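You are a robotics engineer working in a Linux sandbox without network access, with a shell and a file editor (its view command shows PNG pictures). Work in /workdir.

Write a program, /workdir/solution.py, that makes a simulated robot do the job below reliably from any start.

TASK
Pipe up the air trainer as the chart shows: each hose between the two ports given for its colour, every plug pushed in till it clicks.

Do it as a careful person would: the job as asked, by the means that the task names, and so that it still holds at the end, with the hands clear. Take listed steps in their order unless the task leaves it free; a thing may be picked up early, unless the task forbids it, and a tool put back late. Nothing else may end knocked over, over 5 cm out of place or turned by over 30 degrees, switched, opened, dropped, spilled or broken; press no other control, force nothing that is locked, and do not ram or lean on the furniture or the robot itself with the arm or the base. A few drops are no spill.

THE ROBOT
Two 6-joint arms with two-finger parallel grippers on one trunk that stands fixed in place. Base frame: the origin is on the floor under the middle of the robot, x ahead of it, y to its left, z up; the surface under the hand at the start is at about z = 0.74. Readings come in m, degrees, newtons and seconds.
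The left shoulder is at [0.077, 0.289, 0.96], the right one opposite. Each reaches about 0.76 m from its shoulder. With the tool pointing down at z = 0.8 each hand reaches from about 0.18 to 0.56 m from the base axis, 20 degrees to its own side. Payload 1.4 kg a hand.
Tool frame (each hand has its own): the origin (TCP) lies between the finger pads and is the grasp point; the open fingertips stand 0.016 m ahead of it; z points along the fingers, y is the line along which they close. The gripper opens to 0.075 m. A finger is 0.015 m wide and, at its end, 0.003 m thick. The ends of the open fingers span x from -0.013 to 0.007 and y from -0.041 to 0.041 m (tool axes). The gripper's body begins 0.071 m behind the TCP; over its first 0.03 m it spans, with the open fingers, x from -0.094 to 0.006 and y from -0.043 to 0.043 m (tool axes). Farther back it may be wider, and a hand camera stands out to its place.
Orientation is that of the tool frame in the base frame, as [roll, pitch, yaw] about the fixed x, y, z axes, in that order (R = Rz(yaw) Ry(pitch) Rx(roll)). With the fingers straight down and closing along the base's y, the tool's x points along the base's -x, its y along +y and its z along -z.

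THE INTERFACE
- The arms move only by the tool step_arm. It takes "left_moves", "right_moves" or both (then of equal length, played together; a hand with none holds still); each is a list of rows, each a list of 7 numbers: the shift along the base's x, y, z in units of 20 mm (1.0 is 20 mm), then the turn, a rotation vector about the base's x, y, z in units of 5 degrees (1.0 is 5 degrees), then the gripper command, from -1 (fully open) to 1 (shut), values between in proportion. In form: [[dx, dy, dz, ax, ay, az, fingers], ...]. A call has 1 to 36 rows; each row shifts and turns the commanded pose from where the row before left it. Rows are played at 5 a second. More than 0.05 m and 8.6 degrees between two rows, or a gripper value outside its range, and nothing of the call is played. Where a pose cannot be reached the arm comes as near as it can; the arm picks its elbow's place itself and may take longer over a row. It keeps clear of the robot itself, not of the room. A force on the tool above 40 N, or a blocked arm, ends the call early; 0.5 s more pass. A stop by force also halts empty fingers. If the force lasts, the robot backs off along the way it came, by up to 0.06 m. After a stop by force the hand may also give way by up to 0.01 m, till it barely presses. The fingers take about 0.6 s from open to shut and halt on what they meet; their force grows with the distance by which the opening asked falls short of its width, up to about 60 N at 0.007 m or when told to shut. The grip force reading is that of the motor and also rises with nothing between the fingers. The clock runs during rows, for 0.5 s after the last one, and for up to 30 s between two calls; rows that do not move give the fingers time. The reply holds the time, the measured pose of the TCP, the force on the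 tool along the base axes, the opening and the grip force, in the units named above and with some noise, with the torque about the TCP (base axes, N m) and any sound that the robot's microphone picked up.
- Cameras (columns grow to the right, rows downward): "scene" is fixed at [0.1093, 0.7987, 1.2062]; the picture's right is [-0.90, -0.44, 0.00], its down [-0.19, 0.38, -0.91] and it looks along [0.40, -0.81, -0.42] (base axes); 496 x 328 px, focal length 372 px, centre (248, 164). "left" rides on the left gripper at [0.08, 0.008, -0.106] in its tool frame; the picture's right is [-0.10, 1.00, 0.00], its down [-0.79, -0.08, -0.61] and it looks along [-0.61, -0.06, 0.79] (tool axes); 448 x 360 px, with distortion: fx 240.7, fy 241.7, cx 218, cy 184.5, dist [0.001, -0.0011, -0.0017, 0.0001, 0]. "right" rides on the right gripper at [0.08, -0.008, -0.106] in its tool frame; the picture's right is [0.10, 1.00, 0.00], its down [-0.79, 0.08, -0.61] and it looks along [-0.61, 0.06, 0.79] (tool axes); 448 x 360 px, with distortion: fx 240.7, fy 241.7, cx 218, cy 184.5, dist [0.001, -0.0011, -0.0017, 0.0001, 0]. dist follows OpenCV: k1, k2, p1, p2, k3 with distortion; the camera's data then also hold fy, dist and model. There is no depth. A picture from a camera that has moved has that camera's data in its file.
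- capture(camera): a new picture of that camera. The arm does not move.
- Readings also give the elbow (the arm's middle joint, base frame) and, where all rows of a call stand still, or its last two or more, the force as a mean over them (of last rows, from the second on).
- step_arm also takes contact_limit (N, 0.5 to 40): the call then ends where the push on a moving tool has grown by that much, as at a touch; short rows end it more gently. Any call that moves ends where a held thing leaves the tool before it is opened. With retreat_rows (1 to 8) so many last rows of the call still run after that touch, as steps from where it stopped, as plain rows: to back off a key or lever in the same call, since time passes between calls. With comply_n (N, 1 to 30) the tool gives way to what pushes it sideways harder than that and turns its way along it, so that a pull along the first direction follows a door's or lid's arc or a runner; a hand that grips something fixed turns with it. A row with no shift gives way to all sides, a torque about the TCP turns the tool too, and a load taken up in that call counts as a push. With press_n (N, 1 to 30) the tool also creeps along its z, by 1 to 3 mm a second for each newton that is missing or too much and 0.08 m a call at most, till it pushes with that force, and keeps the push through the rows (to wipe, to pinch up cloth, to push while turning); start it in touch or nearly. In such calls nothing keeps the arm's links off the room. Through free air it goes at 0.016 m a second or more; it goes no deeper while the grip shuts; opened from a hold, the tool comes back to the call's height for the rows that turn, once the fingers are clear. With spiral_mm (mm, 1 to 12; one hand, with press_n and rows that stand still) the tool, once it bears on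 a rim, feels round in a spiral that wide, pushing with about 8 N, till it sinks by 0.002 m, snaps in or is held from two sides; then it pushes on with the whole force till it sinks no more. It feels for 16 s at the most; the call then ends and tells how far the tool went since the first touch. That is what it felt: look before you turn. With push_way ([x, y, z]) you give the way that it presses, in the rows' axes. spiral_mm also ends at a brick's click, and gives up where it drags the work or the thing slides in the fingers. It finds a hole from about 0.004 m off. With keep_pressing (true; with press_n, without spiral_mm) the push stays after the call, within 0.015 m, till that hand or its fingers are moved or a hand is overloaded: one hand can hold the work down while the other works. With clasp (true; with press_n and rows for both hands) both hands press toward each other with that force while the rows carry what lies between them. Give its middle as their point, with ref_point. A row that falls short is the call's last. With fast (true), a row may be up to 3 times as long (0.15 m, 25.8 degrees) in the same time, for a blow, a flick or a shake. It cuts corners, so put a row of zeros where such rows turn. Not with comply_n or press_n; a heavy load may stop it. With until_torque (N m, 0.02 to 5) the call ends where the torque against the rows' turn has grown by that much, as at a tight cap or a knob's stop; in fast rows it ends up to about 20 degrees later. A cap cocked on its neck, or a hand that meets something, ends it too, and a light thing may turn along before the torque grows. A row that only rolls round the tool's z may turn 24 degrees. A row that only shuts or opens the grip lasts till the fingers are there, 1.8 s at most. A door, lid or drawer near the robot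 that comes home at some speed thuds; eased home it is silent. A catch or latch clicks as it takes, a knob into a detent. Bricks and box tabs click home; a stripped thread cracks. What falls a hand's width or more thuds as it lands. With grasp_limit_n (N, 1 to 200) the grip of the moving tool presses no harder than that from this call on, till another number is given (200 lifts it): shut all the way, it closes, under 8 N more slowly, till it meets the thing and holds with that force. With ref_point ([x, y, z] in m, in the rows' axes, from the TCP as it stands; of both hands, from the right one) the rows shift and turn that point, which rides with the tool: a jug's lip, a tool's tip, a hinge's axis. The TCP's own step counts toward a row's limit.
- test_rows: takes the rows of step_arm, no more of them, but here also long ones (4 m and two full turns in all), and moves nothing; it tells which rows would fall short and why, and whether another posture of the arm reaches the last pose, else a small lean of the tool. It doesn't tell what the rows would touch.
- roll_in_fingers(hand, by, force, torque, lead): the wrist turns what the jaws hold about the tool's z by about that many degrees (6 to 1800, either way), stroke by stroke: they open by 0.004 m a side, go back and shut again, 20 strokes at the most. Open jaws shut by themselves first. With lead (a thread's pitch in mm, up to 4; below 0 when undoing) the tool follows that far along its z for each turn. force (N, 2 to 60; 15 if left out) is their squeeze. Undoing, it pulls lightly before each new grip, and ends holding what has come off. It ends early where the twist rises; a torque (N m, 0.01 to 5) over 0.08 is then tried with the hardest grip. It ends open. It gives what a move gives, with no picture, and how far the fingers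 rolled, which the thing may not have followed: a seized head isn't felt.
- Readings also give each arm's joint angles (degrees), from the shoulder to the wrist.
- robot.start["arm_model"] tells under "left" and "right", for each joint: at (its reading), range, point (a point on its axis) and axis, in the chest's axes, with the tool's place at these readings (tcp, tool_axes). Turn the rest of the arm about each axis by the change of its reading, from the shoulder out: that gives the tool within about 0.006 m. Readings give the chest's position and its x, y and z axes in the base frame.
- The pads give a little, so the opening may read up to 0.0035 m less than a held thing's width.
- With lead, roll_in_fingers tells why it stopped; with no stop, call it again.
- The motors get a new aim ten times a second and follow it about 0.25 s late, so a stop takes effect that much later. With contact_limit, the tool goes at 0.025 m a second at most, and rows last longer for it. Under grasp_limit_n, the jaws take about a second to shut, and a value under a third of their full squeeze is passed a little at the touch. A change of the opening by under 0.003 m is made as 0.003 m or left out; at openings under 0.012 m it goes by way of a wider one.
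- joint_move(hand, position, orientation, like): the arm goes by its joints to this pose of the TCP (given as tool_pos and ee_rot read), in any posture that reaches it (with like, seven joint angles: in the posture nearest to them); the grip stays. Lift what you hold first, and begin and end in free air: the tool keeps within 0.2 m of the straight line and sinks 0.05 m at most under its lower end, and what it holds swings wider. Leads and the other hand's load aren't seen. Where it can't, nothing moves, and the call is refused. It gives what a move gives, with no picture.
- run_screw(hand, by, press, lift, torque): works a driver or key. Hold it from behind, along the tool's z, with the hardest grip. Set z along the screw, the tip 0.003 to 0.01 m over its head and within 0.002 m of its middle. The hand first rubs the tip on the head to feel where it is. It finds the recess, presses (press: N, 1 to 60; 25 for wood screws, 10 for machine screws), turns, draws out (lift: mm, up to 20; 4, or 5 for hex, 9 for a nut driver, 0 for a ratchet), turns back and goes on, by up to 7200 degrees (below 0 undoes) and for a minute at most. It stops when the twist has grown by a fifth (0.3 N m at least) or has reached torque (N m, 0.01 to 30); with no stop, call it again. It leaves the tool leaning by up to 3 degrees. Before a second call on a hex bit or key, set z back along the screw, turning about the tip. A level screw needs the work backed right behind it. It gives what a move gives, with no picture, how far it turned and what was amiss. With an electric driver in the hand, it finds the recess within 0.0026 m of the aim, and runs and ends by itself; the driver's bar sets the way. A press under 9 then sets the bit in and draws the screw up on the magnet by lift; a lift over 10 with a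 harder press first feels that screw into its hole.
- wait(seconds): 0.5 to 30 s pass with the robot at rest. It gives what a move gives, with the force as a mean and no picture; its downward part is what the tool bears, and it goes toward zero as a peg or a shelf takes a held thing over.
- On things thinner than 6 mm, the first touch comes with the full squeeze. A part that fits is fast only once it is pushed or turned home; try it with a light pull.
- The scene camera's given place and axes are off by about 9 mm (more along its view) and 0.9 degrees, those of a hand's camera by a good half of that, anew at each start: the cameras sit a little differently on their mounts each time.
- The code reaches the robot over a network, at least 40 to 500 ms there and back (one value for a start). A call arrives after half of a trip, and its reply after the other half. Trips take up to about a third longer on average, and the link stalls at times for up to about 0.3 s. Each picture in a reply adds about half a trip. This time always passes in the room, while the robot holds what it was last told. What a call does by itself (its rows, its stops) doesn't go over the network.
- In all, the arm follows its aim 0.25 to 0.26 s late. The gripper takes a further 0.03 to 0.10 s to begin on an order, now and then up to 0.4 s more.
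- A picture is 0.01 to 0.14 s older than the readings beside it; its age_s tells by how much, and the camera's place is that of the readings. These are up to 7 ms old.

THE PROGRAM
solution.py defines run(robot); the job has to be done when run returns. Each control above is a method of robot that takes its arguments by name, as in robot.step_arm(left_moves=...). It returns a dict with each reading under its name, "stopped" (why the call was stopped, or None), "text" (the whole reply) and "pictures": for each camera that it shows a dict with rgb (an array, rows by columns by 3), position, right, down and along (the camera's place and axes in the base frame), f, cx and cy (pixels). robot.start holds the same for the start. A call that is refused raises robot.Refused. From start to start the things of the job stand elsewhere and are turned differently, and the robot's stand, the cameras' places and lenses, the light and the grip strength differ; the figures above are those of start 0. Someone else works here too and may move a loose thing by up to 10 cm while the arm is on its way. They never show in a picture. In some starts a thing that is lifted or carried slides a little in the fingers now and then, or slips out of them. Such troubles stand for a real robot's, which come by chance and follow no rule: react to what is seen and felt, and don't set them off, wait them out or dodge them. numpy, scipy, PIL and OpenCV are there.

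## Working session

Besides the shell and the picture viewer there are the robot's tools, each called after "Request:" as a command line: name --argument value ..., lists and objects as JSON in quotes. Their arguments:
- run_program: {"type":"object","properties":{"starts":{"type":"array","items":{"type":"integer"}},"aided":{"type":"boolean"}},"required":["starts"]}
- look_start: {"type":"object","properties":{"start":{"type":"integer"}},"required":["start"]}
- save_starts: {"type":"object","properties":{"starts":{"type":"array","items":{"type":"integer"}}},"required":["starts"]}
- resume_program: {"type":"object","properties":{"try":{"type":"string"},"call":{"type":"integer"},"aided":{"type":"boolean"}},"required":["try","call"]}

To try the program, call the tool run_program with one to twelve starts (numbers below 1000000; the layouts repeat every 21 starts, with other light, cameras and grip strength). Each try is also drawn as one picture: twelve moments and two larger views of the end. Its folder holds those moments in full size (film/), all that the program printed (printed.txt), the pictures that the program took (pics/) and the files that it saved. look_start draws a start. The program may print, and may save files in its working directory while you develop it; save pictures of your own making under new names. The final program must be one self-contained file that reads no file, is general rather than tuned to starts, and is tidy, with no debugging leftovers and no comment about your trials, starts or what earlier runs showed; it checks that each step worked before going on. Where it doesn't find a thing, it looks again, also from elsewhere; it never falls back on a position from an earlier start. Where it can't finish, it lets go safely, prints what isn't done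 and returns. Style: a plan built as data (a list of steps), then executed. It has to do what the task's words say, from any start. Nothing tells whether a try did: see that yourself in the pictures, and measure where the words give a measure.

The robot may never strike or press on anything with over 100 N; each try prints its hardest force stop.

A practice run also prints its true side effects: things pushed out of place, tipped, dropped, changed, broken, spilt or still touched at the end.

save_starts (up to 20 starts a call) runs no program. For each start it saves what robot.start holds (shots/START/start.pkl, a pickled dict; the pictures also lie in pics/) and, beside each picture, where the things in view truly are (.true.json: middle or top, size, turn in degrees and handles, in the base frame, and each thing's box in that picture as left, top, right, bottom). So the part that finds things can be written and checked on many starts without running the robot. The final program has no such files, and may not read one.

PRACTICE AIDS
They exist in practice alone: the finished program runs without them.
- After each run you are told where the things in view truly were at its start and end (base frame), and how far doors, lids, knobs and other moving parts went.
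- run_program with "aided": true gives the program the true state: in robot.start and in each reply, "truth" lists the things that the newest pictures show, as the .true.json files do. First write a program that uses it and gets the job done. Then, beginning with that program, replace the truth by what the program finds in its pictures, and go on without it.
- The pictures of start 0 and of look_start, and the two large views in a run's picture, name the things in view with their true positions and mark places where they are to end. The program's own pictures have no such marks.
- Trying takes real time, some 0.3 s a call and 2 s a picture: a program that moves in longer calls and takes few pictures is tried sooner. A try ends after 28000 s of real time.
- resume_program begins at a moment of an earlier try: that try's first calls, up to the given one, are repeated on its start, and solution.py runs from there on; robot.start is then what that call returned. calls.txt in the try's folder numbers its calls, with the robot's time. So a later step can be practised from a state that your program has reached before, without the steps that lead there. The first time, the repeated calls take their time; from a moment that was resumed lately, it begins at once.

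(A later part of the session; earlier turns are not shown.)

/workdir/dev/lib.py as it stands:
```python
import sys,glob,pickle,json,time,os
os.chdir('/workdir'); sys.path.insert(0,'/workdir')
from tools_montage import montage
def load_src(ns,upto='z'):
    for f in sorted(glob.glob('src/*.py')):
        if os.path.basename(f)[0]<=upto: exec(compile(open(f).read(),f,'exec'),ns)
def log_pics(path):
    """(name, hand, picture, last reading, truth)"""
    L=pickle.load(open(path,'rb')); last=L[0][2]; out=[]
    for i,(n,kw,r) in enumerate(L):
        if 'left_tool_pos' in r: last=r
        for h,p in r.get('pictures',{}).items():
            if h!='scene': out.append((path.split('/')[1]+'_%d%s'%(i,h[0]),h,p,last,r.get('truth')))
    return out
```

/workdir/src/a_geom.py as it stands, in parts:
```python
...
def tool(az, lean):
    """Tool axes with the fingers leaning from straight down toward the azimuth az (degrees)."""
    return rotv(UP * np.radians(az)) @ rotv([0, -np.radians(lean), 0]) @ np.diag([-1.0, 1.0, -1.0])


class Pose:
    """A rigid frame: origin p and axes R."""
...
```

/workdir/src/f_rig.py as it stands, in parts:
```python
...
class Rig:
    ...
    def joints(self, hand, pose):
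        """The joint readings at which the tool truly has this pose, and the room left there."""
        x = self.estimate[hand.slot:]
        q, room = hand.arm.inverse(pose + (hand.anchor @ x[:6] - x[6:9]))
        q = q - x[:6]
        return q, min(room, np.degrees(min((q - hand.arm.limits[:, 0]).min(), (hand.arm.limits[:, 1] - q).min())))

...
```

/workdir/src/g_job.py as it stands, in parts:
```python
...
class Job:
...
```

Request:
run_program --starts '[0,1,2,3]' --aided true

```text
start 0: the program ran to its end; ended at 133 s after 74 calls; force stops 1, the hardest at 68 N; side effects: none; picture: runs/016_start0/film.png
truly, at the start (base frame, m): blue hose middle [0.475, 0.349, 0.743]; blue hose plug middle [0.367, 0.392, 0.747], turned -98.0 degrees; blue hose plug middle [0.359, 0.337, 0.747], turned -98.0 degrees; green hose middle [0.51, 0.26, 0.743]; green hose plug middle [0.429, 0.292, 0.747], turned -97.0 degrees; green hose plug middle [0.422, 0.237, 0.747], turned -97.0 degrees; red hose middle [0.536, -0.309, 0.743]; red hose plug middle [0.447, -0.287, 0.747], turned -86.0 degrees; red hose plug middle [0.45, -0.342, 0.747], turned -86.0 degrees; yellow hose middle [0.502, -0.436, 0.743]; yellow hose plug middle [0.411, -0.42, 0.747], turned -82.0 degrees; yellow hose plug middle [0.418, -0.475, 0.747], turned -83.0 degrees; trainer push button middle [0.475, 0.04, 0.799], slid to -0.0 (shut 0.0, open 0.004)
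truly, at the end (base frame, m): blue hose middle [0.475, 0.349, 0.743]; blue hose plug middle [0.367, 0.392, 0.747], turned -98.0 degrees; blue hose plug middle [0.359, 0.337, 0.747], turned -98.0 degrees; green hose middle [0.51, 0.26, 0.743]; green hose plug middle [0.429, 0.292, 0.747], turned -97.0 degrees; green hose plug middle [0.422, 0.237, 0.747], turned -97.0 degrees; red hose middle [0.481, 0.054, 0.809]; red hose plug middle [0.407, 0.149, 0.755], turned 167.0 degrees; red hose plug middle [0.474, -0.005, 0.815], turned -54.0 degrees; yellow hose middle [0.49, -0.441, 0.743]; yellow hose plug middle [0.423, -0.366, 0.747], turned -123.0 degrees; yellow hose plug middle [0.395, -0.456, 0.747], turned -101.0 degrees
truly, parts that move: trainer push button slides from 0 (shut) to 4 (open) mm: -0 at the start, -0 to -0 on the way, -0 at the end
plug_in red button OUT - the arm was stopped on its way
74 132s call limit
74 132s real 276

start 1: the program ran to its end; ended at 141 s after 87 calls; force stops 0; side effects: none; picture: runs/016_start1/film.png
truly, at the start (base frame, m): blue hose middle [0.575, 0.553, 0.743]; blue hose plug middle [0.46, 0.574, 0.747], turned -87.0 degrees; blue hose plug middle [0.463, 0.519, 0.747], turned -87.0 degrees; green hose middle [0.461, 0.38, 0.743]; green hose plug middle [0.374, 0.36, 0.747], turned -58.0 degrees; green hose plug middle [0.403, 0.312, 0.747], turned -58.0 degrees; red hose middle [0.496, -0.159, 0.743]; red hose plug middle [0.403, -0.171, 0.747], turned -60.0 degrees; red hose plug middle [0.431, -0.219, 0.747], turned -60.0 degrees; yellow hose middle [0.612, -0.301, 0.743]; yellow hose plug middle [0.52, -0.307, 0.747], turned -69.0 degrees; yellow hose plug middle [0.54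, -0.359, 0.747], turned -69.0 degrees; trainer push button middle [0.475, 0.14, 0.799], slid to -0.0 (shut 0.0, open 0.004)
truly, at the end (base frame, m): blue hose middle [0.575, 0.553, 0.743]; blue hose plug middle [0.46, 0.574, 0.747], turned -87.0 degrees; blue hose plug middle [0.463, 0.519, 0.747], turned -87.0 degrees; green hose middle [0.461, 0.38, 0.743]; green hose plug middle [0.374, 0.36, 0.747], turned -58.0 degrees; green hose plug middle [0.403, 0.312, 0.747], turned -58.0 degrees; red hose middle [0.489, 0.129, 0.824]; red hose plug middle [0.417, 0.079, 0.757], turned -59.0 degrees; red hose plug middle [0.475, 0.095, 0.812], turned -47.0 degrees; yellow hose middle [0.612, -0.301, 0.743]; yellow hose plug middle [0.52, -0.307, 0.747], turned -69.0 degrees; yellow hose plug middle [0.54, -0.359, 0.747], turned -69.0 degrees
truly, parts that move: trainer push button slides from 0 (shut) to 4 (open) mm: -0 at the start, -0 to -0 on the way, -0 at the end
calibrate left - a pose is out of reach
plug_in red button OUT - no free red plug is to be seen
87 141s call limit
87 141s real 272

start 2: the program ran to its end; ended at 169 s after 82 calls; force stops 1, the hardest at 48 N; side effects: none; picture: runs/016_start2/film.png
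truly, at the start (base frame, m): blue hose middle [0.551, 0.393, 0.743]; blue hose plug middle [0.439, 0.425, 0.747], turned -92.0 degrees; blue hose plug middle [0.437, 0.369, 0.747], turned -92.0 degrees; green hose middle [0.413, 0.279, 0.743]; green hose plug middle [0.33, 0.313, 0.747], turned -94.0 degrees; green hose plug middle [0.326, 0.257, 0.747], turned -94.0 degrees; red hose middle [0.577, -0.249, 0.743]; red hose plug middle [0.481, -0.24, 0.747], turned -65.0 degrees; red hose plug middle [0.505, -0.291, 0.747], turned -65.0 degrees; yellow hose middle [0.405, -0.375, 0.743]; yellow hose plug middle [0.315, -0.394, 0.747], turned -61.0 degrees; yellow hose plug middle [0.342, -0.443, 0.747], turned -61.0 degrees; trainer push button middle [0.475, 0.04, 0.799], slid to -0.0 (shut 0.0, open 0.004)
truly, at the end (base frame, m): blue hose middle [0.551, 0.393, 0.743]; blue hose plug middle [0.439, 0.425, 0.747], turned -92.0 degrees; blue hose plug middle [0.437, 0.369, 0.747], turned -92.0 degrees; green hose middle [0.413, 0.279, 0.743]; green hose plug middle [0.33, 0.313, 0.747], turned -94.0 degrees; green hose plug middle [0.326, 0.257, 0.747], turned -94.0 degrees; red hose middle [0.492, 0.018, 0.818]; red hose plug middle [0.399, 0.006, 0.754], turned -83.0 degrees; red hose plug middle [0.474, -0.005, 0.814], turned -56.0 degrees; yellow hose middle [0.405, -0.375, 0.743]; yellow hose plug middle [0.315, -0.394, 0.747], turned -61.0 degrees; yellow hose plug middle [0.342, -0.443, 0.747], turned -61.0 degrees; trainer push button middle [0.475, 0.04, 0.799], slid to -0.0 (shut 0.0, open 0.004); piping chart middle [0.832, -0.067, 0.873], turned -81.0 degrees
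truly, parts that move: trainer push button slides from 0 (shut) to 4 (open) mm: -0 at the start, -0 to -0 on the way, -0 at the end
plug_in red button OUT - the arm was stopped on its way
82 168s call limit
82 168s real 303

start 3: the program ran to its end; ended at 207 s after 113 calls; force stops 0; side effects: none; picture: runs/016_start3/film.png
truly, at the start (base frame, m): blue hose middle [0.587, 0.305, 0.743]; blue hose plug middle [0.491, 0.371, 0.747], turned -111.0 degrees; green hose middle [0.596, 0.206, 0.743]; green hose plug middle [0.539, 0.264, 0.747], turned -128.0 degrees; green hose plug middle [0.504, 0.22, 0.747], turned -128.0 degrees; red hose middle [0.505, -0.313, 0.743]; red hose plug middle [0.417, -0.287, 0.747], turned -89.0 degrees; red hose plug middle [0.418, -0.343, 0.747], turned -89.0 degrees; yellow hose middle [0.606, -0.412, 0.743]; yellow hose plug middle [0.517, -0.435, 0.747], turned -58.0 degrees; yellow hose plug middle [0.547, -0.483, 0.747], turned -58.0 degrees; trainer push button middle [0.475, -0.01, 0.799], slid to -0.0 (shut 0.0, open 0.004)
truly, at the end (base frame, m): blue hose middle [0.587, 0.305, 0.743]; blue hose plug middle [0.491, 0.371, 0.747], turned -111.0 degrees; blue hose plug middle [0.471, 0.319, 0.747], turned -111.0 degrees; green hose middle [0.596, 0.206, 0.743]; green hose plug middle [0.539, 0.264, 0.747], turned -128.0 degrees; green hose plug middle [0.504, 0.22, 0.747], turned -128.0 degrees; red hose middle [0.477, -0.092, 0.793]; red hose plug middle [0.475, -0.055, 0.812], turned -177.0 degrees; red hose plug middle [0.416, -0.056, 0.749], turned -36.0 degrees; yellow hose middle [0.606, -0.412, 0.743]; yellow hose plug middle [0.517, -0.435, 0.747], turned -58.0 degrees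; yellow hose plug middle [0.547, -0.483, 0.747], turned -58.0 degrees; trainer push button middle [0.475, -0.01, 0.799], slid to -0.0 (shut 0.0, open 0.004)
truly, parts that move: trainer push button slides from 0 (shut) to 4 (open) mm: -0 at the start, -0 to -0 on the way, -0 at the end
plug_in red button OUT - button OUT is not to be seen
113 207s call limit
113 207s real 445
```

```bash
cd /workdir; for s in 0 1; do echo == $s; tail -n +7 runs/016_start$s/trace.txt | cut -c1-230 | grep -v approaches; done
```

```text
== 0
17 32s > plug_in red button OUT
17 32s > fetch red {left:-36 right:36} button OUT
17 32s > take G(1.00 right P(428.5 -343.6 746.7 az4) lean 0 turn 0) red
19 36s   sight right 0.84 163 ok [-0.5, 0.6, -0.1] [-0.1  0.1  0.1] left [1.5, -1.9, -0.9] [-0.5 -0.4  0. ]
21 40s      touch_down [462.7, -342.3, 756.8] F [-5.0, 0.4, 1.2] <447 -287 747 tilt 90 az 4> <450 -342 747 tilt 90 az 4>
23 41s < take  = P(35.3 0.0 9.0 az-180) <447 -287 747 tilt 90 az 4> <450 -343 747 tilt 90 az 3>
23 41s > put_down right P(35.3 0.0 9.0 az-180) P(340.0 -290.0 746.8 az-45) red 0.13
25 48s      touch_down [362.8, -316.8, 756.2] F [6.2, -0.2, 1.5] <606 -452 747 tilt 90 az 143> <353 -308 747 tilt 90 az -44>
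26 49s < put_down  = None <580 -480 747 tilt 90 az 118> <354 -305 747 tilt 90 az -39>
26 49s < fetch  = None <580 -480 747 tilt 90 az 118> <354 -305 747 tilt 90 az -39>
26 49s > take G(0.58 right P(340.0 -290.0 746.8 az-45) lean -30 turn 0) red
30 57s      touch_down [360.0, -304.5, 760.9] F [5.3, -1.4, 1.4] <562 -510 748 tilt 82 az 111> <354 -298 747 tilt 90 az -41>
32 58s < take  = P(21.6 -0.0 28.4 az180) <539 -533 748 tilt 82 az 100> <352 -299 747 tilt 90 az -42>
35 67s < lay_tail [right P(21.6 -0.0 28.4 az180) red button OUT 36] = P(280.0 -90.0 746.9 az45) <245 -18 718 tilt 26 az -138> <314 -52 913 tilt 4 az 39>
36 70s > insert right P(21.6 -0.0 28.4 az180) red button OUT 36
37 70s   sight right 0.90 612 ok [-1.5, 0.0, -0.6] [ 0.3  0.3 -0.4] left [1.7, 0.6, -0.3] [ 0.1 -0.2 -0.4]
38 73s   line_up held [21.6, -0.0, 28.4] tip-port [-2.3, -2.3, 8.1] <408 150 755 tilt 59 az -112> <470 -8 836 tilt 1 az 37>
39 73s   sight right 0.86 578 ok [-0.6, 0.3, -0.1] [ 0.1 -0.  -0.2] left [1.0, 0.3, -0.3] [ 0.  -0.2 -0.3]
40 75s   line_up held [21.3, -0.0, 28.3] tip-port [-2.2, -2.8, 2.7] <407 150 755 tilt 59 az -108> <470 -8 830 tilt 1 az 37>
41 76s      feel_in [463.2, -14.8, 833.9] F [-1.0, -0.3, 5.0] <407 149 755 tilt 58 az -105> <470 -8 827 tilt 1 az 37>
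42 79s      feel_in [466.1, -11.6, 833.4] F [-3.2, -3.3, 2.4] <407 149 755 tilt 58 az -105> <474 -6 826 tilt 0 az 38>
43 82s      feel_in [467.6, -10.7, 830.1] F [-8.3, -7.5, 7.0] <407 149 755 tilt 59 az -105> <475 -5 823 tilt 1 az 38>
43 82s < feel_in [right 0.002699] = True <407 149 755 tilt 59 az -105> <475 -5 823 tilt 1 az 38>
44 82s   sight right 0.88 596 ok [-0.9, 0.4, -0.0] [-0.1 -0.1 -0.1] left [0.2, -0.2, -0.2] [-0.1 -0.1 -0.1]
44 82s < tip_offset [right  P(21.3 -0.0 28.3 az180) button OUT] = [2.1, 0.9, -3.9] <407 149 755 tilt 59 az -105> <475 -5 823 tilt 1 az 38>
45 85s      push_home [466.9, -12.5, 827.9] F [-1.6, -1.7, 10.0] <407 149 755 tilt 59 az -105> <475 -5 822 tilt 1 az 37>
46 87s      push_home [465.5, -14.2, 822.2] F [0.4, -0.5, 9.7] <407 149 755 tilt 59 az -105> <475 -5 819 tilt 0 az 37>
47 89s      push_home [462.4, -16.0, 815.9] F [-3.3, -3.6, 20.2] <407 149 755 tilt 59 az -105> <475 -5 817 tilt 0 az 37>
48 90s      push_home [459.4, -17.3, 809.6] F [3.6, 2.6, 20.6] <407 149 755 tilt 59 az -105> <475 -5 817 tilt 1 az 37>
49 92s    ! [] stopped in row 5 (right hand): the arm was blocked; the commanded pose is now the measured one 
49 92s      push_home [465.9, -13.9, 819.2] F [-3.6, -2.3, 10.8] <407 149 755 tilt 58 az -104> <474 -5 814 tilt 2 az 37>
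50 93s      push_home [467.9, -13.0, 820.8] F [-8.3, -5.4, 8.1] <407 149 755 tilt 59 az -104> <475 -5 814 tilt 1 az 37>
50 93s < push_home [right R] = False <407 149 755 tilt 59 az -104> <475 -5 814 tilt 1 az 37>
51 94s    ! [] stopped in row 4 (right hand): the force on the tool passed its limit at 68 N (the readings are from after the 
51 94s X insert the arm was stopped on its way <407 149 755 tilt 58 az -103> <474 -5 814 tilt 2 az 36>
51 94s X plug_in the arm was stopped on its way <407 149 755 tilt 58 az -103> <474 -5 814 tilt 2 az 36>
52 96s > plug_in red button OUT
52 96s > search red None
55 100s   sight right 0.86 551 ok [0.0, 0.4, 1.7] [-0.1  0.2  0.1] left [1.0, -0.5, 1.8] [-0.1 -0.3  0. ]
58 107s   sight left 0.92 217 ok [-0.3, 0.2, -0.3] [-0.2 -0.1  0. ] left [-0.2, 0.9, -3.7] [ 0.2  0.1 -0.1]
61 113s   sight right 0.92 295 ok [-0.1, 0.6, -0.2] [-0.1  0.   0.1] left [1.9, -2.7, 1.9] [-0.5 -0.2 -0.1]
64 118s   sight left 0.97 430 ok [-0.4, 1.3, -0.4] [-0.  -0.3 -0.2] left [0.1, -1.8, -0.8] [-0.4 -0.   0. ]
66 122s   sight right 0.86 280 ok [0.6, 0.9, -0.1] [0.  0.1 0.1] left [1.6, -3.5, 0.8] [-0.5 -0.1  0.2]
68 124s   sight left 0.96 341 ok [0.3, -1.1, -0.6] [ 0.  -0.1  0. ] left [-0.5, -1.4, -0.8] [-0.2  0.1  0. ]
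70 127s   sight right 0.86 248 ok [0.7, -1.1, -1.4] [0.1 0.  0.1] left [2.5, -4.2, -0.6] [-0.6 -0.3  0.2]
74 132s < search  = None <407 149 755 tilt 58 az -103> <474 -5 815 tilt 2 az 36>
74 132s > fetch red {left:-36 right:36} button OUT
74 132s X fetch no way to take the red plug <407 149 755 tilt 58 az -103> <474 -5 815 tilt 2 az 36>
74 132s X plug_in no way to take the red plug <407 149 755 tilt 58 az -103> <474 -5 815 tilt 2 az 36>
74 132s call limit
74 132s real 276
== 1
15 26s   sight left 0.95 480 ok [0.5, 0.4, -0.1] [-0.  -0.2 -0.1] left [1.7, -0.5, -0.3] [-0.  -0.2 -0.2]
21 35s   sight right 0.96 1048 ok [-0.1, 2.2, 1.1] [ 1.2 -1.1 -1. ] left [0.2, -0.0, -0.3] [-0. -0. -0.]
23 38s   sight right 0.97 860 ok [0.8, 0.7, -0.5] [-0.  -0.2  0.4] left [1.9, -0.3, -1.3] [-0.2 -0.3 -0.2]
23 38s > plug_in red button OUT
23 38s > fetch red {left:-28 right:44} button OUT
23 38s > take G(1.00 right P(411.9 -230.2 747.0 az31) lean 0 turn 0) red
25 42s   sight right 0.86 198 ok [-0.3, 0.8, -0.4] [0.  0.  0.1] left [1.3, -0.6, -1.7] [-0.3 -0.5 -0.3]
29 48s      touch_down [439.3, -214.2, 756.9] F [6.4, 1.2, 0.7] <403 -171 747 tilt 90 az 30> <431 -219 747 tilt 90 az 30>
31 49s < take  = P(34.3 0.0 8.8 az-180) <403 -171 747 tilt 90 az 30> <431 -217 747 tilt 90 az 30>
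31 49s > put_down right P(34.3 0.0 8.8 az-180) P(340.0 -210.0 747.1 az-30) red 0.13
33 55s      touch_down [367.7, -226.1, 756.6] F [5.1, 0.2, 1.1] <378 -164 747 tilt 90 az -33> <359 -221 747 tilt 90 az -29>
34 57s < put_down  = None <378 -164 747 tilt 90 az -33> <359 -221 747 tilt 90 az -29>
34 57s < fetch  = None <378 -164 747 tilt 90 az -33> <359 -221 747 tilt 90 az -29>
34 57s > take G(1.00 right P(340.0 -210.0 747.1 az-30) lean -30 turn 0) red
40 66s      touch_down [363.5, -224.7, 760.6] F [7.8, -0.5, -0.3] <378 -164 747 tilt 90 az -33> <359 -221 747 tilt 90 az -29>
42 67s < take  = P(20.4 -0.0 28.1 az180) <378 -164 747 tilt 90 az -33> <357 -223 747 tilt 90 az -28>
45 76s < lay_tail [right P(20.4 -0.0 28.1 az180) red button OUT 44] = P(280.0 190.0 746.9 az-45) <291 203 757 tilt 53 az -84> <313 142 909 tilt 3 az 45>
46 79s > insert right P(20.4 -0.0 28.1 az180) red button OUT 44
47 79s   sight right 0.92 675 ok [-1.2, -1.1, -3.4] [ 0.1  0.2 -0.1] left [1.3, -0.2, -0.8] [-0.1 -0.1 -0.4]
50 83s   line_up held [20.2, -0.0, 28.0] tip-port [-1.0, -1.9, 8.4] <415 82 756 tilt 55 az 13> <471 93 834 tilt 1 az 44>
51 83s   sight right 0.80 541 ok [1.5, -0.5, -0.5] [-0.1  0.1 -0.1] left [0.6, -0.4, -0.3] [-0.1  0.1 -0.3]
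53 86s   line_up held [20.2, -0.0, 28.0] tip-port [-2.3, -3.0, 3.1] <415 81 756 tilt 55 az 13> <470 93 830 tilt 1 az 44>
54 87s      feel_in [464.2, 85.1, 832.8] F [-3.9, -1.7, 6.2] <415 81 756 tilt 54 az 17> <471 93 827 tilt 1 az 44>
55 90s      feel_in [466.6, 87.9, 832.1] F [-4.4, -4.5, 4.3] <416 81 756 tilt 54 az 19> <475 94 826 tilt 1 az 44>
56 93s      feel_in [467.5, 88.9, 828.3] F [-4.9, -4.6, 6.9] <416 80 757 tilt 54 az 23> <476 96 822 tilt 2 az 44>
56 93s < feel_in [right 0.003116] = True <416 80 757 tilt 54 az 23> <476 96 822 tilt 2 az 44>
57 93s   sight right 0.77 498 ok [-0.0, 1.0, 0.2] [-0.1  0.  -0.1] left [0.1, -0.2, -0.1] [-0.1  0.  -0.2]
57 93s < tip_offset [right  P(20.2 -0.0 28.0 az180) button OUT] = [1.2, 1.3, -4.7] <416 80 757 tilt 54 az 23> <476 96 822 tilt 2 az 44>
58 95s      push_home [467.4, 88.0, 826.6] F [1.5, 1.3, 6.0] <416 80 757 tilt 54 az 23> <475 95 821 tilt 2 az 44>
59 97s      push_home [464.7, 87.4, 820.4] F [2.3, 1.9, 9.9] <417 79 757 tilt 53 az 29> <475 95 817 tilt 1 az 44>
60 99s      push_home [462.1, 84.7, 812.7] F [2.2, 2.9, 18.0] <417 79 757 tilt 53 az 29> <475 95 815 tilt 1 az 43>
61 100s    ! ['heard: snap']  
61 100s      push_home [460.8, 82.1, 805.3] F [2.6, 2.9, 19.5] <417 79 757 tilt 53 az 31> <475 95 812 tilt 0 az 44>
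62 102s      push_home [466.9, 87.2, 817.6] F [-6.5, -5.1, 11.8] <417 79 757 tilt 53 az 31> <475 95 812 tilt 1 az 43>
62 102s < push_home [right R] = True <417 79 757 tilt 53 az 31> <475 95 812 tilt 1 az 43>
63 105s    ! []  REACH
64 106s < insert  = None <417 79 757 tilt 53 az 31> <475 95 812 tilt 1 az 43>
64 106s > search red [301.2, 168.8, 746.9]
68 114s   sight left 0.95 564 ok [-0.1, 0.8, 0.8] [-0.1 -0.1  0.1] left [0.4, 0.9, 0.8] [ 0.1  0.  -0.1]
70 116s   sight left 0.85 608 ok [0.3, 0.2, 0.5] [ 0. -0. -0.] left [-0.4, 1.2, 1.2] [ 0.2  0.1 -0.1]
72 119s   sight left 0.85 533 ok [0.6, 0.4, -0.1] [-0.1 -0.  -0.1] left [0.3, 0.5, -2.0] [ 0.1  0.1 -0. ]
74 123s   sight right 0.91 126 ok [0.2, 1.4, -0.2] [-0.1 -0.2 -0.2] left [1.8, 5.1, -7.8] [0.6 0.1 0.5]
77 128s   sight left 0.96 325 ok [0.4, -0.0, -0.0] [-0.  0. -0.] left [0.1, -1.2, -0.7] [-0.2  0.1 -0.1]
79 130s   sight left 0.95 269 ok [-0.3, -1.1, -0.8] [ 0.1 -0.  -0. ] left [-0.8, -1.4, -0.7] [-0.2  0.2 -0. ]
81 133s   sight right 0.94 580 ok [-0.2, 1.5, 0.2] [-0.1  0.1  0.4] left [2.3, -0.6, -1.3] [-0.1 -0.3  0.1]
85 138s   sight right 0.95 390 ok [0.5, -0.1, -0.5] [ 0.1 -0.   0.1] left [2.0, -0.1, -1.0] [ 0.  -0.3  0. ]
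87 141s X search no free red plug is to be seen <417 79 757 tilt 53 az 31> <475 95 812 tilt 1 az 43>
87 141s X plug_in no free red plug is to be seen <417 79 757 tilt 53 az 31> <475 95 812 tilt 1 az 43>
87 141s > plug_in red button OUT
87 141s X plug_in no hand has room at button OUT <417 79 757 tilt 53 az 31> <475 95 812 tilt 1 az 43>
87 141s call limit
87 141s real 272
```

View /workdir/runs/016_start0/film.png

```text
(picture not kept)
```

```bash
cd /workdir; for s in 2 3; do echo == $s; tail -n +7 runs/016_start$s/trace.txt | cut -c1-200 | grep -v 'approaches\|sight'; done
```

```text
== 2
20 41s > plug_in red button OUT
20 41s > fetch red {left:-40 right:36} button OUT
20 41s > take G(1.00 right P(483.6 -301.1 746.1 az25) lean 0 turn 0) red
26 54s      touch_down [515.8, -285.7, 756.5] F [10.2, 0.0, 2.6] <481 -240 747 tilt 90 az 25> <505 -291 747 tilt 90 az 25>
28 56s < take  = P(35.0 -0.0 9.0 az180) <481 -240 747 tilt 90 az 25> <504 -289 747 tilt 90 az 26>
28 56s > put_down right P(35.0 -0.0 9.0 az180) P(340.0 -250.0 746.2 az-30) red 0.13
30 63s      touch_down [368.9, -266.7, 755.7] F [-1.5, 0.1, 1.6] <378 -205 747 tilt 90 az -30> <359 -261 747 tilt 90 az -30>
31 64s < put_down  = None <378 -205 747 tilt 90 az -30> <359 -261 747 tilt 90 az -29>
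31 64s < fetch  = None <378 -205 747 tilt 90 az -30> <359 -261 747 tilt 90 az -29>
31 64s > take G(1.00 right P(340.0 -250.0 746.2 az-30) lean -30 turn 0) red
35 73s      touch_down [366.7, -264.3, 759.9] F [7.7, -1.7, 1.3] <378 -205 747 tilt 90 az -30> <359 -261 747 tilt 90 az -29>
37 75s < take  = P(22.3 0.0 28.7 az-180) <378 -205 747 tilt 90 az -30> <359 -261 747 tilt 90 az -29>
40 84s < lay_tail [right P(22.3 0.0 28.7 az-180) red button OUT 36] = P(280.0 -90.0 746.5 az45) <277 -54 751 tilt 66 az -129> <313 -54 911 tilt 4 az 36>
41 88s > insert right P(22.3 0.0 28.7 az-180) red button OUT 36
43 90s   line_up held [22.3, 0.0, 28.7] tip-port [-3.2, -1.8, 8.3] <396 22 753 tilt 64 az -22> <470 -8 834 tilt 1 az 35>
46 94s   line_up held [22.3, 0.0, 28.7] tip-port [-2.5, -1.8, 2.5] <396 21 753 tilt 64 az -19> <470 -8 828 tilt 1 az 35>
47 96s      feel_in [462.1, -14.0, 835.7] F [-0.7, -0.6, 5.3] <396 21 753 tilt 64 az -19> <470 -8 827 tilt 1 az 35>
48 99s      feel_in [465.1, -12.0, 835.5] F [-4.0, -4.7, 5.6] <396 21 753 tilt 63 az -18> <474 -7 827 tilt 1 az 35>
49 102s      feel_in [467.1, -9.8, 832.4] F [-5.9, -5.4, 5.3] <396 21 753 tilt 63 az -16> <475 -5 823 tilt 1 az 35>
49 102s < feel_in [right 0.002535] = True <396 21 753 tilt 63 az -16> <475 -5 823 tilt 1 az 35>
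50 102s < tip_offset [right  P(22.3 0.0 28.7 az-180) button OUT] = [2.0, 1.0, -3.5] <396 21 753 tilt 63 az -16> <475 -5 823 tilt 1 az 35>
51 106s      push_home [465.8, -11.4, 830.1] F [0.9, 0.8, 5.6] <396 21 754 tilt 63 az -15> <475 -5 823 tilt 1 az 35>
52 108s      push_home [464.0, -12.8, 825.0] F [4.3, 2.0, 7.5] <396 21 754 tilt 63 az -15> <475 -5 820 tilt 1 az 35>
53 110s      push_home [461.1, -15.0, 817.9] F [2.0, 1.8, 13.4] <399 6 754 tilt 61 az 7> <475 -5 817 tilt 1 az 35>
54 112s      push_home [458.4, -16.1, 810.7] F [7.8, 5.0, 17.8] <399 6 754 tilt 61 az 7> <474 -5 816 tilt 1 az 35>
55 114s    ! [] stopped in row 4 (right hand): the arm was blocked; the commanded pose is now the measured one 
55 114s      push_home [464.9, -11.7, 820.9] F [-3.7, -2.3, 9.8] <399 6 754 tilt 61 az 7> <474 -5 814 tilt 2 az 35>
56 115s      push_home [465.9, -10.3, 821.9] F [-7.8, -6.7, 8.4] <399 6 754 tilt 61 az 7> <475 -5 814 tilt 1 az 35>
56 115s < push_home [right R] = False <399 6 754 tilt 61 az 7> <475 -5 814 tilt 1 az 35>
57 117s    ! [] stopped in row 3 (right hand): the force on the tool passed its limit at 48 N (the readings are from after the 
57 117s X insert the arm was stopped on its way <399 6 754 tilt 61 az 7> <474 -5 814 tilt 3 az 34>
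57 117s X plug_in the arm was stopped on its way <399 6 754 tilt 61 az 7> <474 -5 814 tilt 3 az 34>
58 118s > plug_in red button OUT
58 118s > search red None
80 160s < search  = None 
80 160s > fetch red {left:-40 right:36} button OUT
80 160s > take G(0.11 left P(388.3 -0.8 746.3 az40) lean 0 turn 180) red
82 168s X take the red plug does not lie as expected <399 6 754 tilt 61 az 7> <474 -5 814 tilt 2 az 34>
82 168s X fetch the red plug does not lie as expected <399 6 754 tilt 61 az 7> <474 -5 814 tilt 2 az 34>
82 168s X plug_in the red plug does not lie as expected <399 6 754 tilt 61 az 7> <474 -5 814 tilt 2 az 34>
82 168s call limit
82 168s real 303
== 3
20 38s > fetch red {left:-40 right:36} button OUT
20 38s > take G(1.00 right P(396.8 -343.7 747.3 az0) lean 0 turn 0) red
24 46s      touch_down [429.5, -342.8, 758.5] F [7.2, -0.8, 1.7] <417 -287 747 tilt 90 az 1> <418 -343 747 tilt 90 az 1>
26 48s < take  = P(32.5 0.0 8.9 az-180) <417 -287 747 tilt 90 az 1> <418 -344 747 tilt 90 az 1>
26 48s > put_down right P(32.5 0.0 8.9 az-180) P(340.0 -290.0 747.4 az-45) red 0.13
28 54s      touch_down [362.1, -311.9, 758.2] F [5.2, -0.4, 1.7] <392 -253 747 tilt 90 az -51> <354 -306 747 tilt 91 az -45>
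29 55s < put_down  = None <392 -253 747 tilt 90 az -51> <354 -306 747 tilt 90 az -45>
29 55s < fetch  = None <392 -253 747 tilt 90 az -51> <354 -306 747 tilt 90 az -45>
29 55s > take G(1.00 right P(340.0 -290.0 747.4 az-45) lean -30 turn 0) red
33 63s      touch_down [361.9, -313.1, 762.4] F [6.7, -2.2, -1.1] <392 -253 747 tilt 90 az -51> <354 -306 747 tilt 90 az -45>
35 64s < take  = P(23.2 0.0 29.2 az-180) <392 -253 747 tilt 90 az -51> <352 -306 747 tilt 90 az -46>
38 74s < lay_tail [right P(23.2 0.0 29.2 az-180) red button OUT 36] = P(280.0 30.0 747.5 az-45) <303 50 759 tilt 45 az -91> <316 -14 908 tilt 4 az 36>
39 77s > insert right P(23.2 0.0 29.2 az-180) red button OUT 36
40 77s X insert button OUT is not to be seen <415 71 756 tilt 55 az -36> <467 -61 848 tilt 3 az 35>
40 77s X plug_in button OUT is not to be seen <415 71 756 tilt 55 az -36> <467 -61 848 tilt 3 az 35>
41 80s > plug_in red button OUT
41 80s > search red None
49 97s < search  = None <398 80 750 tilt 72 az -23> <418 0 749 tilt 74 az -71>
49 97s > fetch red {left:-40 right:36} button OUT
49 97s > take G(0.44 left P(377.4 79.6 747.4 az13) lean 30 turn 0) red
56 113s      touch_down [414.1, 78.2, 757.1] F [-5.8, 3.9, 1.1] <398 80 750 tilt 72 az -23> <418 0 749 tilt 74 az -71>
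58 114s < take  = P(38.0 -0.0 -9.8 az-180) <398 80 750 tilt 72 az -22> <418 0 749 tilt 74 az -71>
58 114s > put_down left P(38.0 -0.0 -9.8 az-180) P(340.0 150.0 747.5 az-90) red 0.13
60 122s      touch_down [336.3, 113.2, 756.9] F [1.2, 1.9, 2.6] <337 131 751 tilt 73 az -106> <370 -15 747 tilt 90 az 1>
61 123s < put_down  = None <332 126 749 tilt 74 az -58> <370 -15 747 tilt 90 az 1>
61 123s < fetch  = None <332 126 749 tilt 74 az -58> <370 -15 747 tilt 90 az 1>
61 123s > take G(1.00 left P(340.0 150.0 747.5 az-90) lean -30 turn 0) red
66 134s      touch_down [333.0, 121.4, 764.6] F [2.7, -2.8, -1.2] <328 122 747 tilt 90 az -29> <405 -19 747 tilt 90 az -13>
68 135s < take  = P(19.3 0.0 27.3 az180) <329 126 747 tilt 90 az -59> <405 -23 747 tilt 90 az -16>
71 143s < lay_tail [left P(19.3 0.0 27.3 az180) red button OUT -40] = P(280.0 30.0 747.5 az-45) <311 -6 912 tilt 4 az -86> <262 -45 748 tilt 75 az 127>
72 146s > insert left P(19.3 0.0 27.3 az180) red button OUT -40
76 151s   line_up held [19.3, 0.0, 27.3] tip-port [-2.6, 1.0, 7.5] <471 -53 833 tilt 1 az -86> <415 -56 748 tilt 86 az 66>
79 154s   line_up held [19.3, 0.0, 27.3] tip-port [-2.7, 1.4, 3.4] <472 -54 831 tilt 1 az -86> <415 -56 748 tilt 86 az 66>
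80 155s      feel_in [461.1, -43.2, 831.9] F [-1.4, 1.0, 4.7] <470 -52 827 tilt 1 az -86> <415 -56 748 tilt 85 az 61>
81 158s      feel_in [466.0, -45.1, 831.1] F [-5.9, 4.5, 2.3] <474 -55 826 tilt 1 az -85> <415 -56 749 tilt 84 az 57>
82 161s      feel_in [467.1, -46.3, 827.4] F [-9.5, 7.9, 6.6] <475 -56 823 tilt 2 az -85> <416 -56 749 tilt 83 az 51>
82 161s < feel_in [left 0.003417] = True <475 -56 823 tilt 2 az -85> <416 -56 749 tilt 83 az 51>
83 161s < tip_offset [left  P(19.3 0.0 27.3 az180) button OUT] = [0.5, -0.4, -4.2] <475 -56 823 tilt 2 az -85> <416 -56 749 tilt 83 az 51>
84 164s      push_home [464.1, -45.4, 827.5] F [0.8, -0.2, 3.7] <475 -55 823 tilt 0 az -85> <416 -56 749 tilt 83 az 51>
85 166s      push_home [462.3, -43.9, 824.2] F [4.2, -3.1, 5.6] <475 -55 822 tilt 1 az -85> <416 -56 749 tilt 83 az 50>
86 168s      push_home [459.7, -41.7, 819.0] F [10.1, -7.5, 7.7] <475 -55 821 tilt 1 az -85> <416 -56 749 tilt 83 az 50>
87 170s      push_home [458.4, -40.6, 813.7] F [9.2, -6.9, 15.5] <474 -54 818 tilt 2 az -85> <416 -56 749 tilt 83 az 52>
88 171s    ! [] stopped in row 4 (left hand): the arm was blocked; the commanded pose is now the measured one 
88 171s      push_home [462.7, -43.9, 820.1] F [0.1, 1.7, 5.8] <474 -54 818 tilt 3 az -85> <416 -56 749 tilt 83 az 52>
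89 172s      push_home [465.2, -44.8, 821.6] F [-10.7, 8.1, 9.7] <474 -54 817 tilt 2 az -85> <416 -56 749 tilt 83 az 51>
89 172s < push_home [left R] = False <474 -54 817 tilt 2 az -85> <416 -56 749 tilt 83 az 51>
94 178s   line_up held [19.5, 0.0, 27.4] tip-port [-4.2, 4.6, 9.5] <470 -51 837 tilt 0 az -86> <415 -56 748 tilt 87 az 71>
98 182s   line_up held [19.3, 0.0, 27.3] tip-port [-5.1, 4.6, 3.3] <469 -51 831 tilt 0 az -86> <415 -56 748 tilt 86 az 68>
99 183s      feel_in [460.4, -40.8, 832.3] F [-4.8, 3.4, 4.6] <469 -50 827 tilt 0 az -86> <415 -56 748 tilt 85 az 66>
100 186s      feel_in [463.9, -44.3, 831.9] F [-0.2, -0.5, 4.3] <473 -54 827 tilt 1 az -86> <415 -56 748 tilt 85 az 63>
101 190s      feel_in [465.5, -45.7, 829.6] F [-5.8, 4.5, 3.8] <475 -55 824 tilt 1 az -86> <416 -56 749 tilt 84 az 57>
101 190s < feel_in [left 0.00326] = True <475 -55 824 tilt 1 az -86> <416 -56 749 tilt 84 az 57>
102 190s < tip_offset [left  P(19.3 0.0 27.3 az180) button OUT] = [-0.1, 0.2, -2.7] <475 -55 824 tilt 1 az -86> <416 -56 749 tilt 84 az 57>
103 192s      push_home [463.8, -43.6, 822.4] F [-1.1, -0.6, 8.8] <474 -54 820 tilt 3 az -86> <416 -56 749 tilt 83 az 54>
104 194s      push_home [462.6, -42.5, 814.3] F [-7.1, 5.4, 20.9] <474 -54 816 tilt 3 az -86> <416 -56 749 tilt 83 az 54>
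105 196s    ! ['heard: snap']  
105 196s      push_home [460.7, -38.6, 801.6] F [-8.2, 4.2, 26.1] <475 -54 812 tilt 2 az -87> <416 -56 749 tilt 84 az 54>
106 198s      push_home [465.9, -43.2, 814.1] F [-2.0, 0.1, 11.3] <475 -54 812 tilt 2 az -87> <416 -56 749 tilt 84 az 54>
106 198s < push_home [left R] = True <475 -54 812 tilt 2 az -87> <416 -56 749 tilt 84 az 54>
108 200s < insert  = None <475 -55 812 tilt 2 az -87> <416 -56 749 tilt 84 az 54>
108 200s > search red [301.2, 8.8, 747.5]
113 207s < search  = None <475 -55 812 tilt 2 az -87> <416 -56 749 tilt 84 az 54>
113 207s < plug_in  = None <475 -55 812 tilt 2 az -87> <416 -56 749 tilt 84 az 54>
113 207s > plug_in red main valve PILOT
113 207s > fetch red {left:-48 right:28} main valve PILOT
113 207s X fetch no way to take the red plug <475 -55 812 tilt 2 az -87> <416 -56 749 tilt 84 az 54>
113 207s X plug_in no way to take the red plug <475 -55 812 tilt 2 az -87> <416 -56 749 tilt 84 az 54>
113 207s call limit
113 207s real 445
```

View /workdir/runs/016_start1/film.png

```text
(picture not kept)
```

```bash
cd /workdir; ls runs/016_start1/pics | wc -l; ls runs/016_start1/pics | tail -22; cat v.sh; cat tools_montage.py
```

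```text
62
072_right.json
072_right.png
086_left.json
086_left.png
088_left.json
088_left.png
091_left.json
091_left.png
093_right.json
093_right.png
097_left.json
097_left.png
099_left.json
099_left.png
102_right.json
102_right.png
104_left.json
104_left.png
106_right.json
106_right.png
109_right.json
109_right.png
#!/bin/bash
# montage of a run's pictures: v.sh RUN first count [cols] [scale]
python3 - "$@" <<'P'
import sys,glob
from tools_montage import *
a=sys.argv[1:]
d=sorted(glob.glob('runs/'+a[0]+'*'))[-1]
f=sorted(glob.glob(d+'/pics/*.png'))
print(d,len(f))
f=f[int(a[1]):][:int(a[2])]
montage(f,'tmp/m1.png',int(a[3]) if len(a)>3 else 4,float(a[4]) if len(a)>4 else 1.0,labels=[x.split('/')[-1] for x in f])
P
import cv2, numpy as np, sys
def montage(files, out, cols=3, scale=1.0, crop=None, labels=None):
    ims=[]
    for i,f in enumerate(files):
        im=cv2.imread(f) if isinstance(f,str) else f
        if crop: im=im[crop[1]:crop[3],crop[0]:crop[2]]
        im=cv2.resize(im,None,fx=scale,fy=scale,interpolation=cv2.INTER_CUBIC)
        if labels: cv2.putText(im,str(labels[i]),(3,14),cv2.FONT_HERSHEY_SIMPLEX,0.5,(0,255,255),1)
        ims.append(im)
    h=max(i.shape[0] for i in ims); w=max(i.shape[1] for i in ims)
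    rows=(len(ims)+cols-1)//cols
    M=np.zeros((rows*h,cols*w,3),np.uint8)
    for k,im in enumerate(ims):
        r,c=divmod(k,cols); M[r*h:r*h+im.shape[0],c*w:c*w+im.shape[1]]=im
    cv2.imwrite(out,M)
```

```bash
cd /workdir; ./v.sh 016_start1 17 9 3 1.0
```

```text
runs/016_start1 31
```

View /workdir/tmp/m1.png

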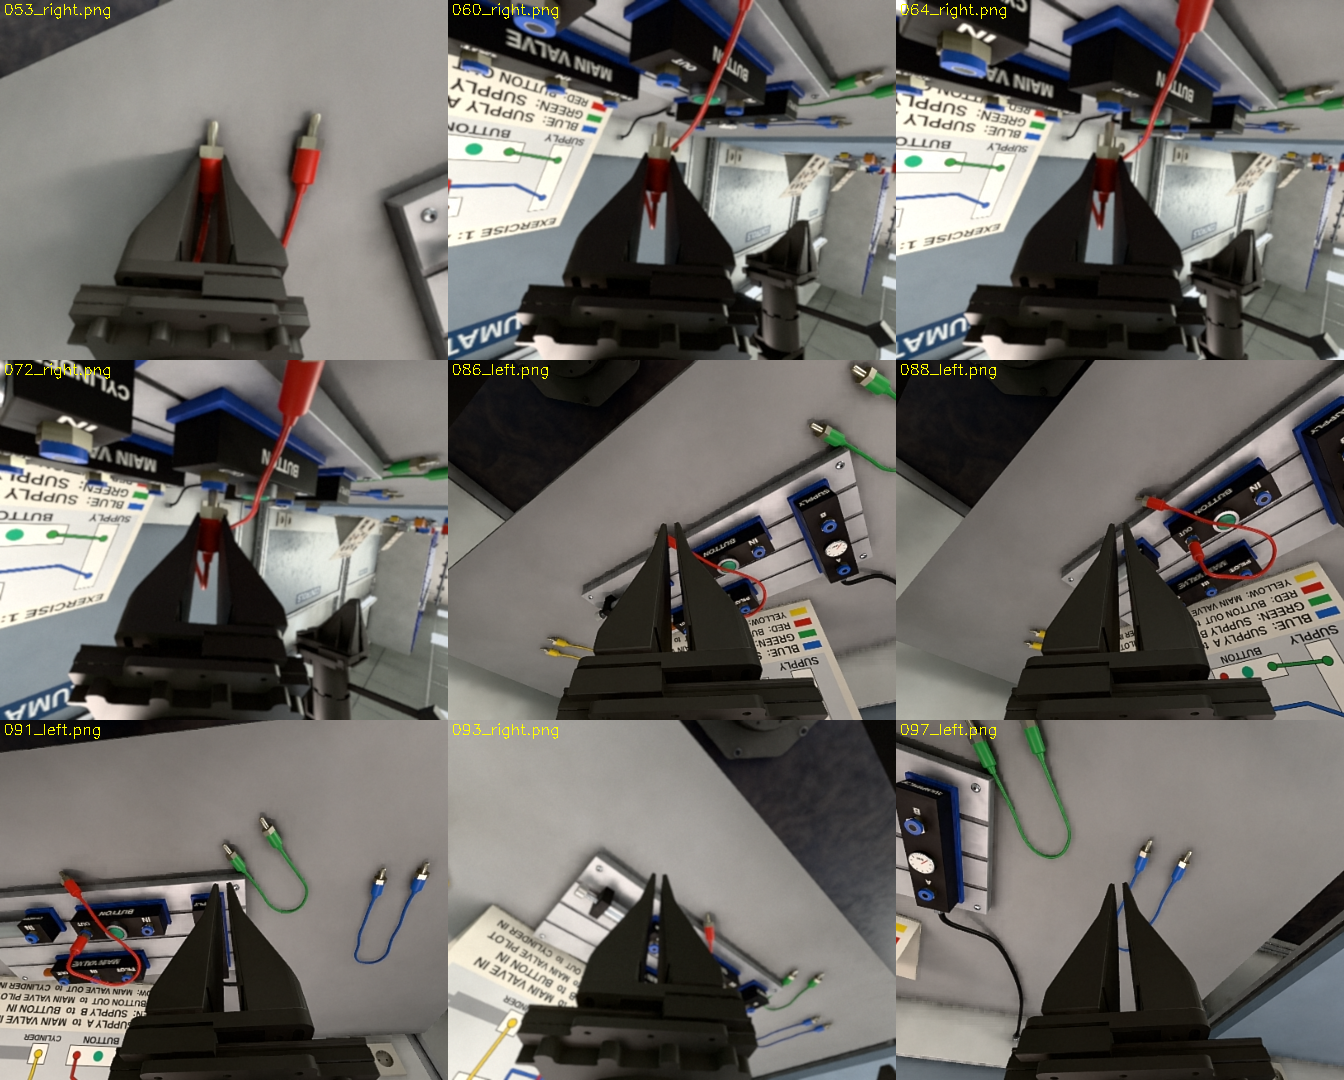

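```bash
cd /workdir; cat > dev/t_reach3.py <<'E'
exec(open('/workdir/dev/lib.py').read()); load_src(globals())
import types
s=pickle.load(open('shots/0/start.pkl','rb'))
job=Job(types.SimpleNamespace(start=s)); rig=job.rig; L,R=job.hands
print(np.degrees(L.arm.limits).round(), L.arm.base, L.arm.links, L.arm.wrist)
for x,y in ((0.33,0),(0.38,0),(0.43,0),(0.36,0.1),(0.36,-0.1)):
  for z in (0.86,0.95,1.1,1.25):
    print('x y z',x,y,z)
    for lean in (0,30,60,80):
        print('   lean %3d'%lean,' '.join('%4.0f'%max(-1,rig.joints(L,Pose([x,y,z],tool(az,lean)))[1]) for az in range(-120,46,15)))
E
python3 dev/t_reach3.py
```

```text
[[-148.  173.]
 [ -88.  118.]
 [   2.  175.]
 [ -88.   88.]
 [   2.  178.]
 [-118.  118.]] [0.06   0.2998 0.9602] [0.26399784 0.25223059 0.07393055] [-4.39952047e-02  4.40354019e-05 -1.66366862e-01]
x y z 0.33 0 0.86
   lean   0   28   27   26   25   24   24   24   25   26   27   29   30
   lean  30   40   50   59   63   61   60   61   64   56   46   34   17
   lean  60   28   32   42   34   29   28   31   37   37   29   17   -1
   lean  80    3   13   26   11    4    2    6   16   21    9   -1   -1
x y z 0.33 0 0.95
   lean   0    9    8    6    5    4    4    4    5    7    8   10   12
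   lean  30   21   31   40   46   50   51   49   44   37   27   16    5
   lean  60   24   32   42   44   39   38   41   47   37   29   11   -1
   lean  80    3   13   28   26   21   20   23   29   21    9   -1   -1
x y z 0.33 0 1.1
   lean   0   -1   -1   -1   -1   -1   -1   -1   -1   -1   -1   -1   -1
   lean  30   -1   -1    1    9   13   14   12    6   -1   -1   -1   -1
   lean  60   -1   21   42   56   62   63   60   50   36    9   -1   -1
   lean  80   -1   13   28   47   46   45   47   39   21    9   -1   -1
x y z 0.33 0 1.25
   lean   0   -1   -1   -1   -1   -1   -1   -1   -1   -1   -1   -1   -1
   lean  30   -1   -1   -1   -1   -1   -1   -1   -1   -1   -1   -1   -1
   lean  60   -1   -1   -1   11   23   24   20    3   -1   -1   -1   -1
   lean  80   -1   13   28   47   63   63   60   39   21   -1   -1   -1
x y z 0.38 0 0.86
   lean   0   23   21   19   18   16   16   16   17   19   21   23   25
   lean  30   32   43   53   61   66   68   67   63   56   46   35   22
   lean  60   22   30   39   45   39   37   38   43   42   32   28    2
   lean  80   -1   10   24   19   11    8   10   17   28   13    6   -1
x y z 0.38 0 0.95
   lean   0    3    0   -1   -1   -1   -1   -1   -1   -1   -1    2    5
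   lean  30   13   25   35   42   47   48   47   43   37   27   16    3
   lean  60   12   30   39   52   48   46   47   52   42   32   21   -1
   lean  80   -1   10   24   36   30   28   29   34   28   13    4   -1
x y z 0.38 0 1.1
   lean   0   -1   -1   -1   -1   -1   -1   -1   -1   -1   -1   -1   -1
   lean  30   -1   -1   -1   -1    6    9    7    1   -1   -1   -1   -1
   lean  60   -1   10   38   52   61   64   62   56   42   19   -1   -1
   lean  80   -1   10   24   42   53   51   52   47   28   13   -1   -1
x y z 0.38 0 1.25
   lean   0   -1   -1   -1   -1   -1   -1   -1   -1   -1   -1   -1   -1
   lean  30   -1   -1   -1   -1   -1   -1   -1   -1   -1   -1   -1   -1
   lean  60   -1   -1   -1   -1    5   11    8   -1   -1   -1   -1   -1
   lean  80   -1   -1   24   42   63   65   64   47   28    4   -1   -1
x y z 0.43 0 0.86
   lean   0   15   12    8    3   -1   -1   -1   -1    4    9   13   16
   lean  30   22   35   46   55   61   63   63   60   53   44   32   19
   lean  60   14   29   37   49   49   46   47   51   46   35   29    6
   lean  80   -1    9   21   28   18   14   15   20   30   18    8   -1
x y z 0.43 0 0.95
   lean   0   -1   -1   -1   -1   -1   -1   -1   -1   -1   -1   -1   -1
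   lean  30   -1   15   27   36   42   45   44   41   35   25   12   -1
   lean  60   -1   29   37   49   58   55   55   59   46   35   28   -1
   lean  80   -1    9   21   38   40   37   37   41   35   18    8   -1
x y z 0.43 0 1.1
   lean   0   -1   -1   -1   -1   -1   -1   -1   -1   -1   -1   -1   -1
   lean  30   -1   -1   -1   -1   -1   -1   -1   -1   -1   -1   -1   -1
   lean  60   -1   -1   30   49   60   63   63   58   46   25   -1   -1
   lean  80   -1    9   21   38   58   58   58   54   35   18    2   -1
x y z 0.43 0 1.25
   lean   0   -1   -1   -1   -1   -1   -1   -1   -1   -1   -1   -1   -1
   lean  30   -1   -1   -1   -1   -1   -1   -1   -1   -1   -1   -1   -1
   lean  60   -1   -1   -1   -1   -1   -1   -1   -1   -1   -1   -1   -1
   lean  80   -1   -1   14   38   58   66   65   54   35    4   -1   -1
x y z 0.36 0.1 0.86
   lean   0   35   34   32   32   31   30   30   31   31   32   33   34
   lean  30   24   41   54   55   52   50   49   51   53   58   49   33
   lean  60   -1   26   31   33   24   19   19   21   28   35   29   12
   lean  80   -1   -1   11   21    5   -1   -1   -1   12   18    8   -1
x y z 0.36 0.1 0.95
   lean   0   16   15   14   13   12   11   11   12   12   13   14   15
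   lean  30   14   24   34   42   48   51   52   50   45   38   29   19
   lean  60   -1   25   31   41   35   31   30   33   39   35   29   11
   lean  80   -1   -1   11   25   17   12   11   14   21   18    8   -1
x y z 0.36 0.1 1.1
   lean   0   -1   -1   -1   -1   -1   -1   -1   -1   -1   -1   -1   -1
   lean  30   -1   -1   -1    6   12   16   16   14    9    2   -1   -1
   lean  60   -1   -1   20   41   54   59   60   57   48   33    6   -1
   lean  80   -1   -1   11   25   44   40   39   42   35   18    8   -1
x y z 0.36 0.1 1.25
   lean   0   -1   -1   -1   -1   -1   -1   -1   -1   -1   -1   -1   -1
   lean  30   -1   -1   -1   -1   -1   -1   -1   -1   -1   -1   -1   -1
   lean  60   -1   -1   -1   -1   16   23   25   21    9   -1   -1   -1
   lean  80   -1   -1   11   25   45   60   60   57   35   18   -1   -1
x y z 0.36 -0.1 0.86
   lean   0   -1   -1   -1   -1   -1   -1   -1   -1   -1   -1    7   12
   lean  30   29   42   51   57   60   60   57   50   41   28   13   -1
   lean  60   29   37   49   56   52   53   56   47   36   29    2   -1
   lean  80    9   21   31   22   18   18   23   32   20    9   -1   -1
x y z 0.36 -0.1 0.95
   lean   0   -1   -1   -1   -1   -1   -1   -1   -1   -1   -1   -1   -1
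   lean  30    7   22   32   38   41   41   38   31   21    6   -1   -1
   lean  60   29   37   49   64   61   61   62   47   36   28   -1   -1
   lean  80    9   21   38   42   39   40   43   37   20    9   -1   -1
x y z 0.36 -0.1 1.1
   lean   0   -1   -1   -1   -1   -1   -1   -1   -1   -1   -1   -1   -1
   lean  30   -1   -1   -1   -1   -1   -1   -1   -1   -1   -1   -1   -1
   lean  60   -1   26   48   58   63   63   58   46   22   -1   -1   -1
   lean  80    9   21   38   57   63   63   56   37   20    9   -1   -1
x y z 0.36 -0.1 1.25
   lean   0   -1   -1   -1   -1   -1   -1   -1   -1   -1   -1   -1   -1
   lean  30   -1   -1   -1   -1   -1   -1   -1   -1   -1   -1   -1   -1
   lean  60   -1   -1   -1   -1   -1   -1   -1   -1   -1   -1   -1   -1
   lean  80   -1   -1   33   54   64   64   53   31   -1   -1   -1   -1
```

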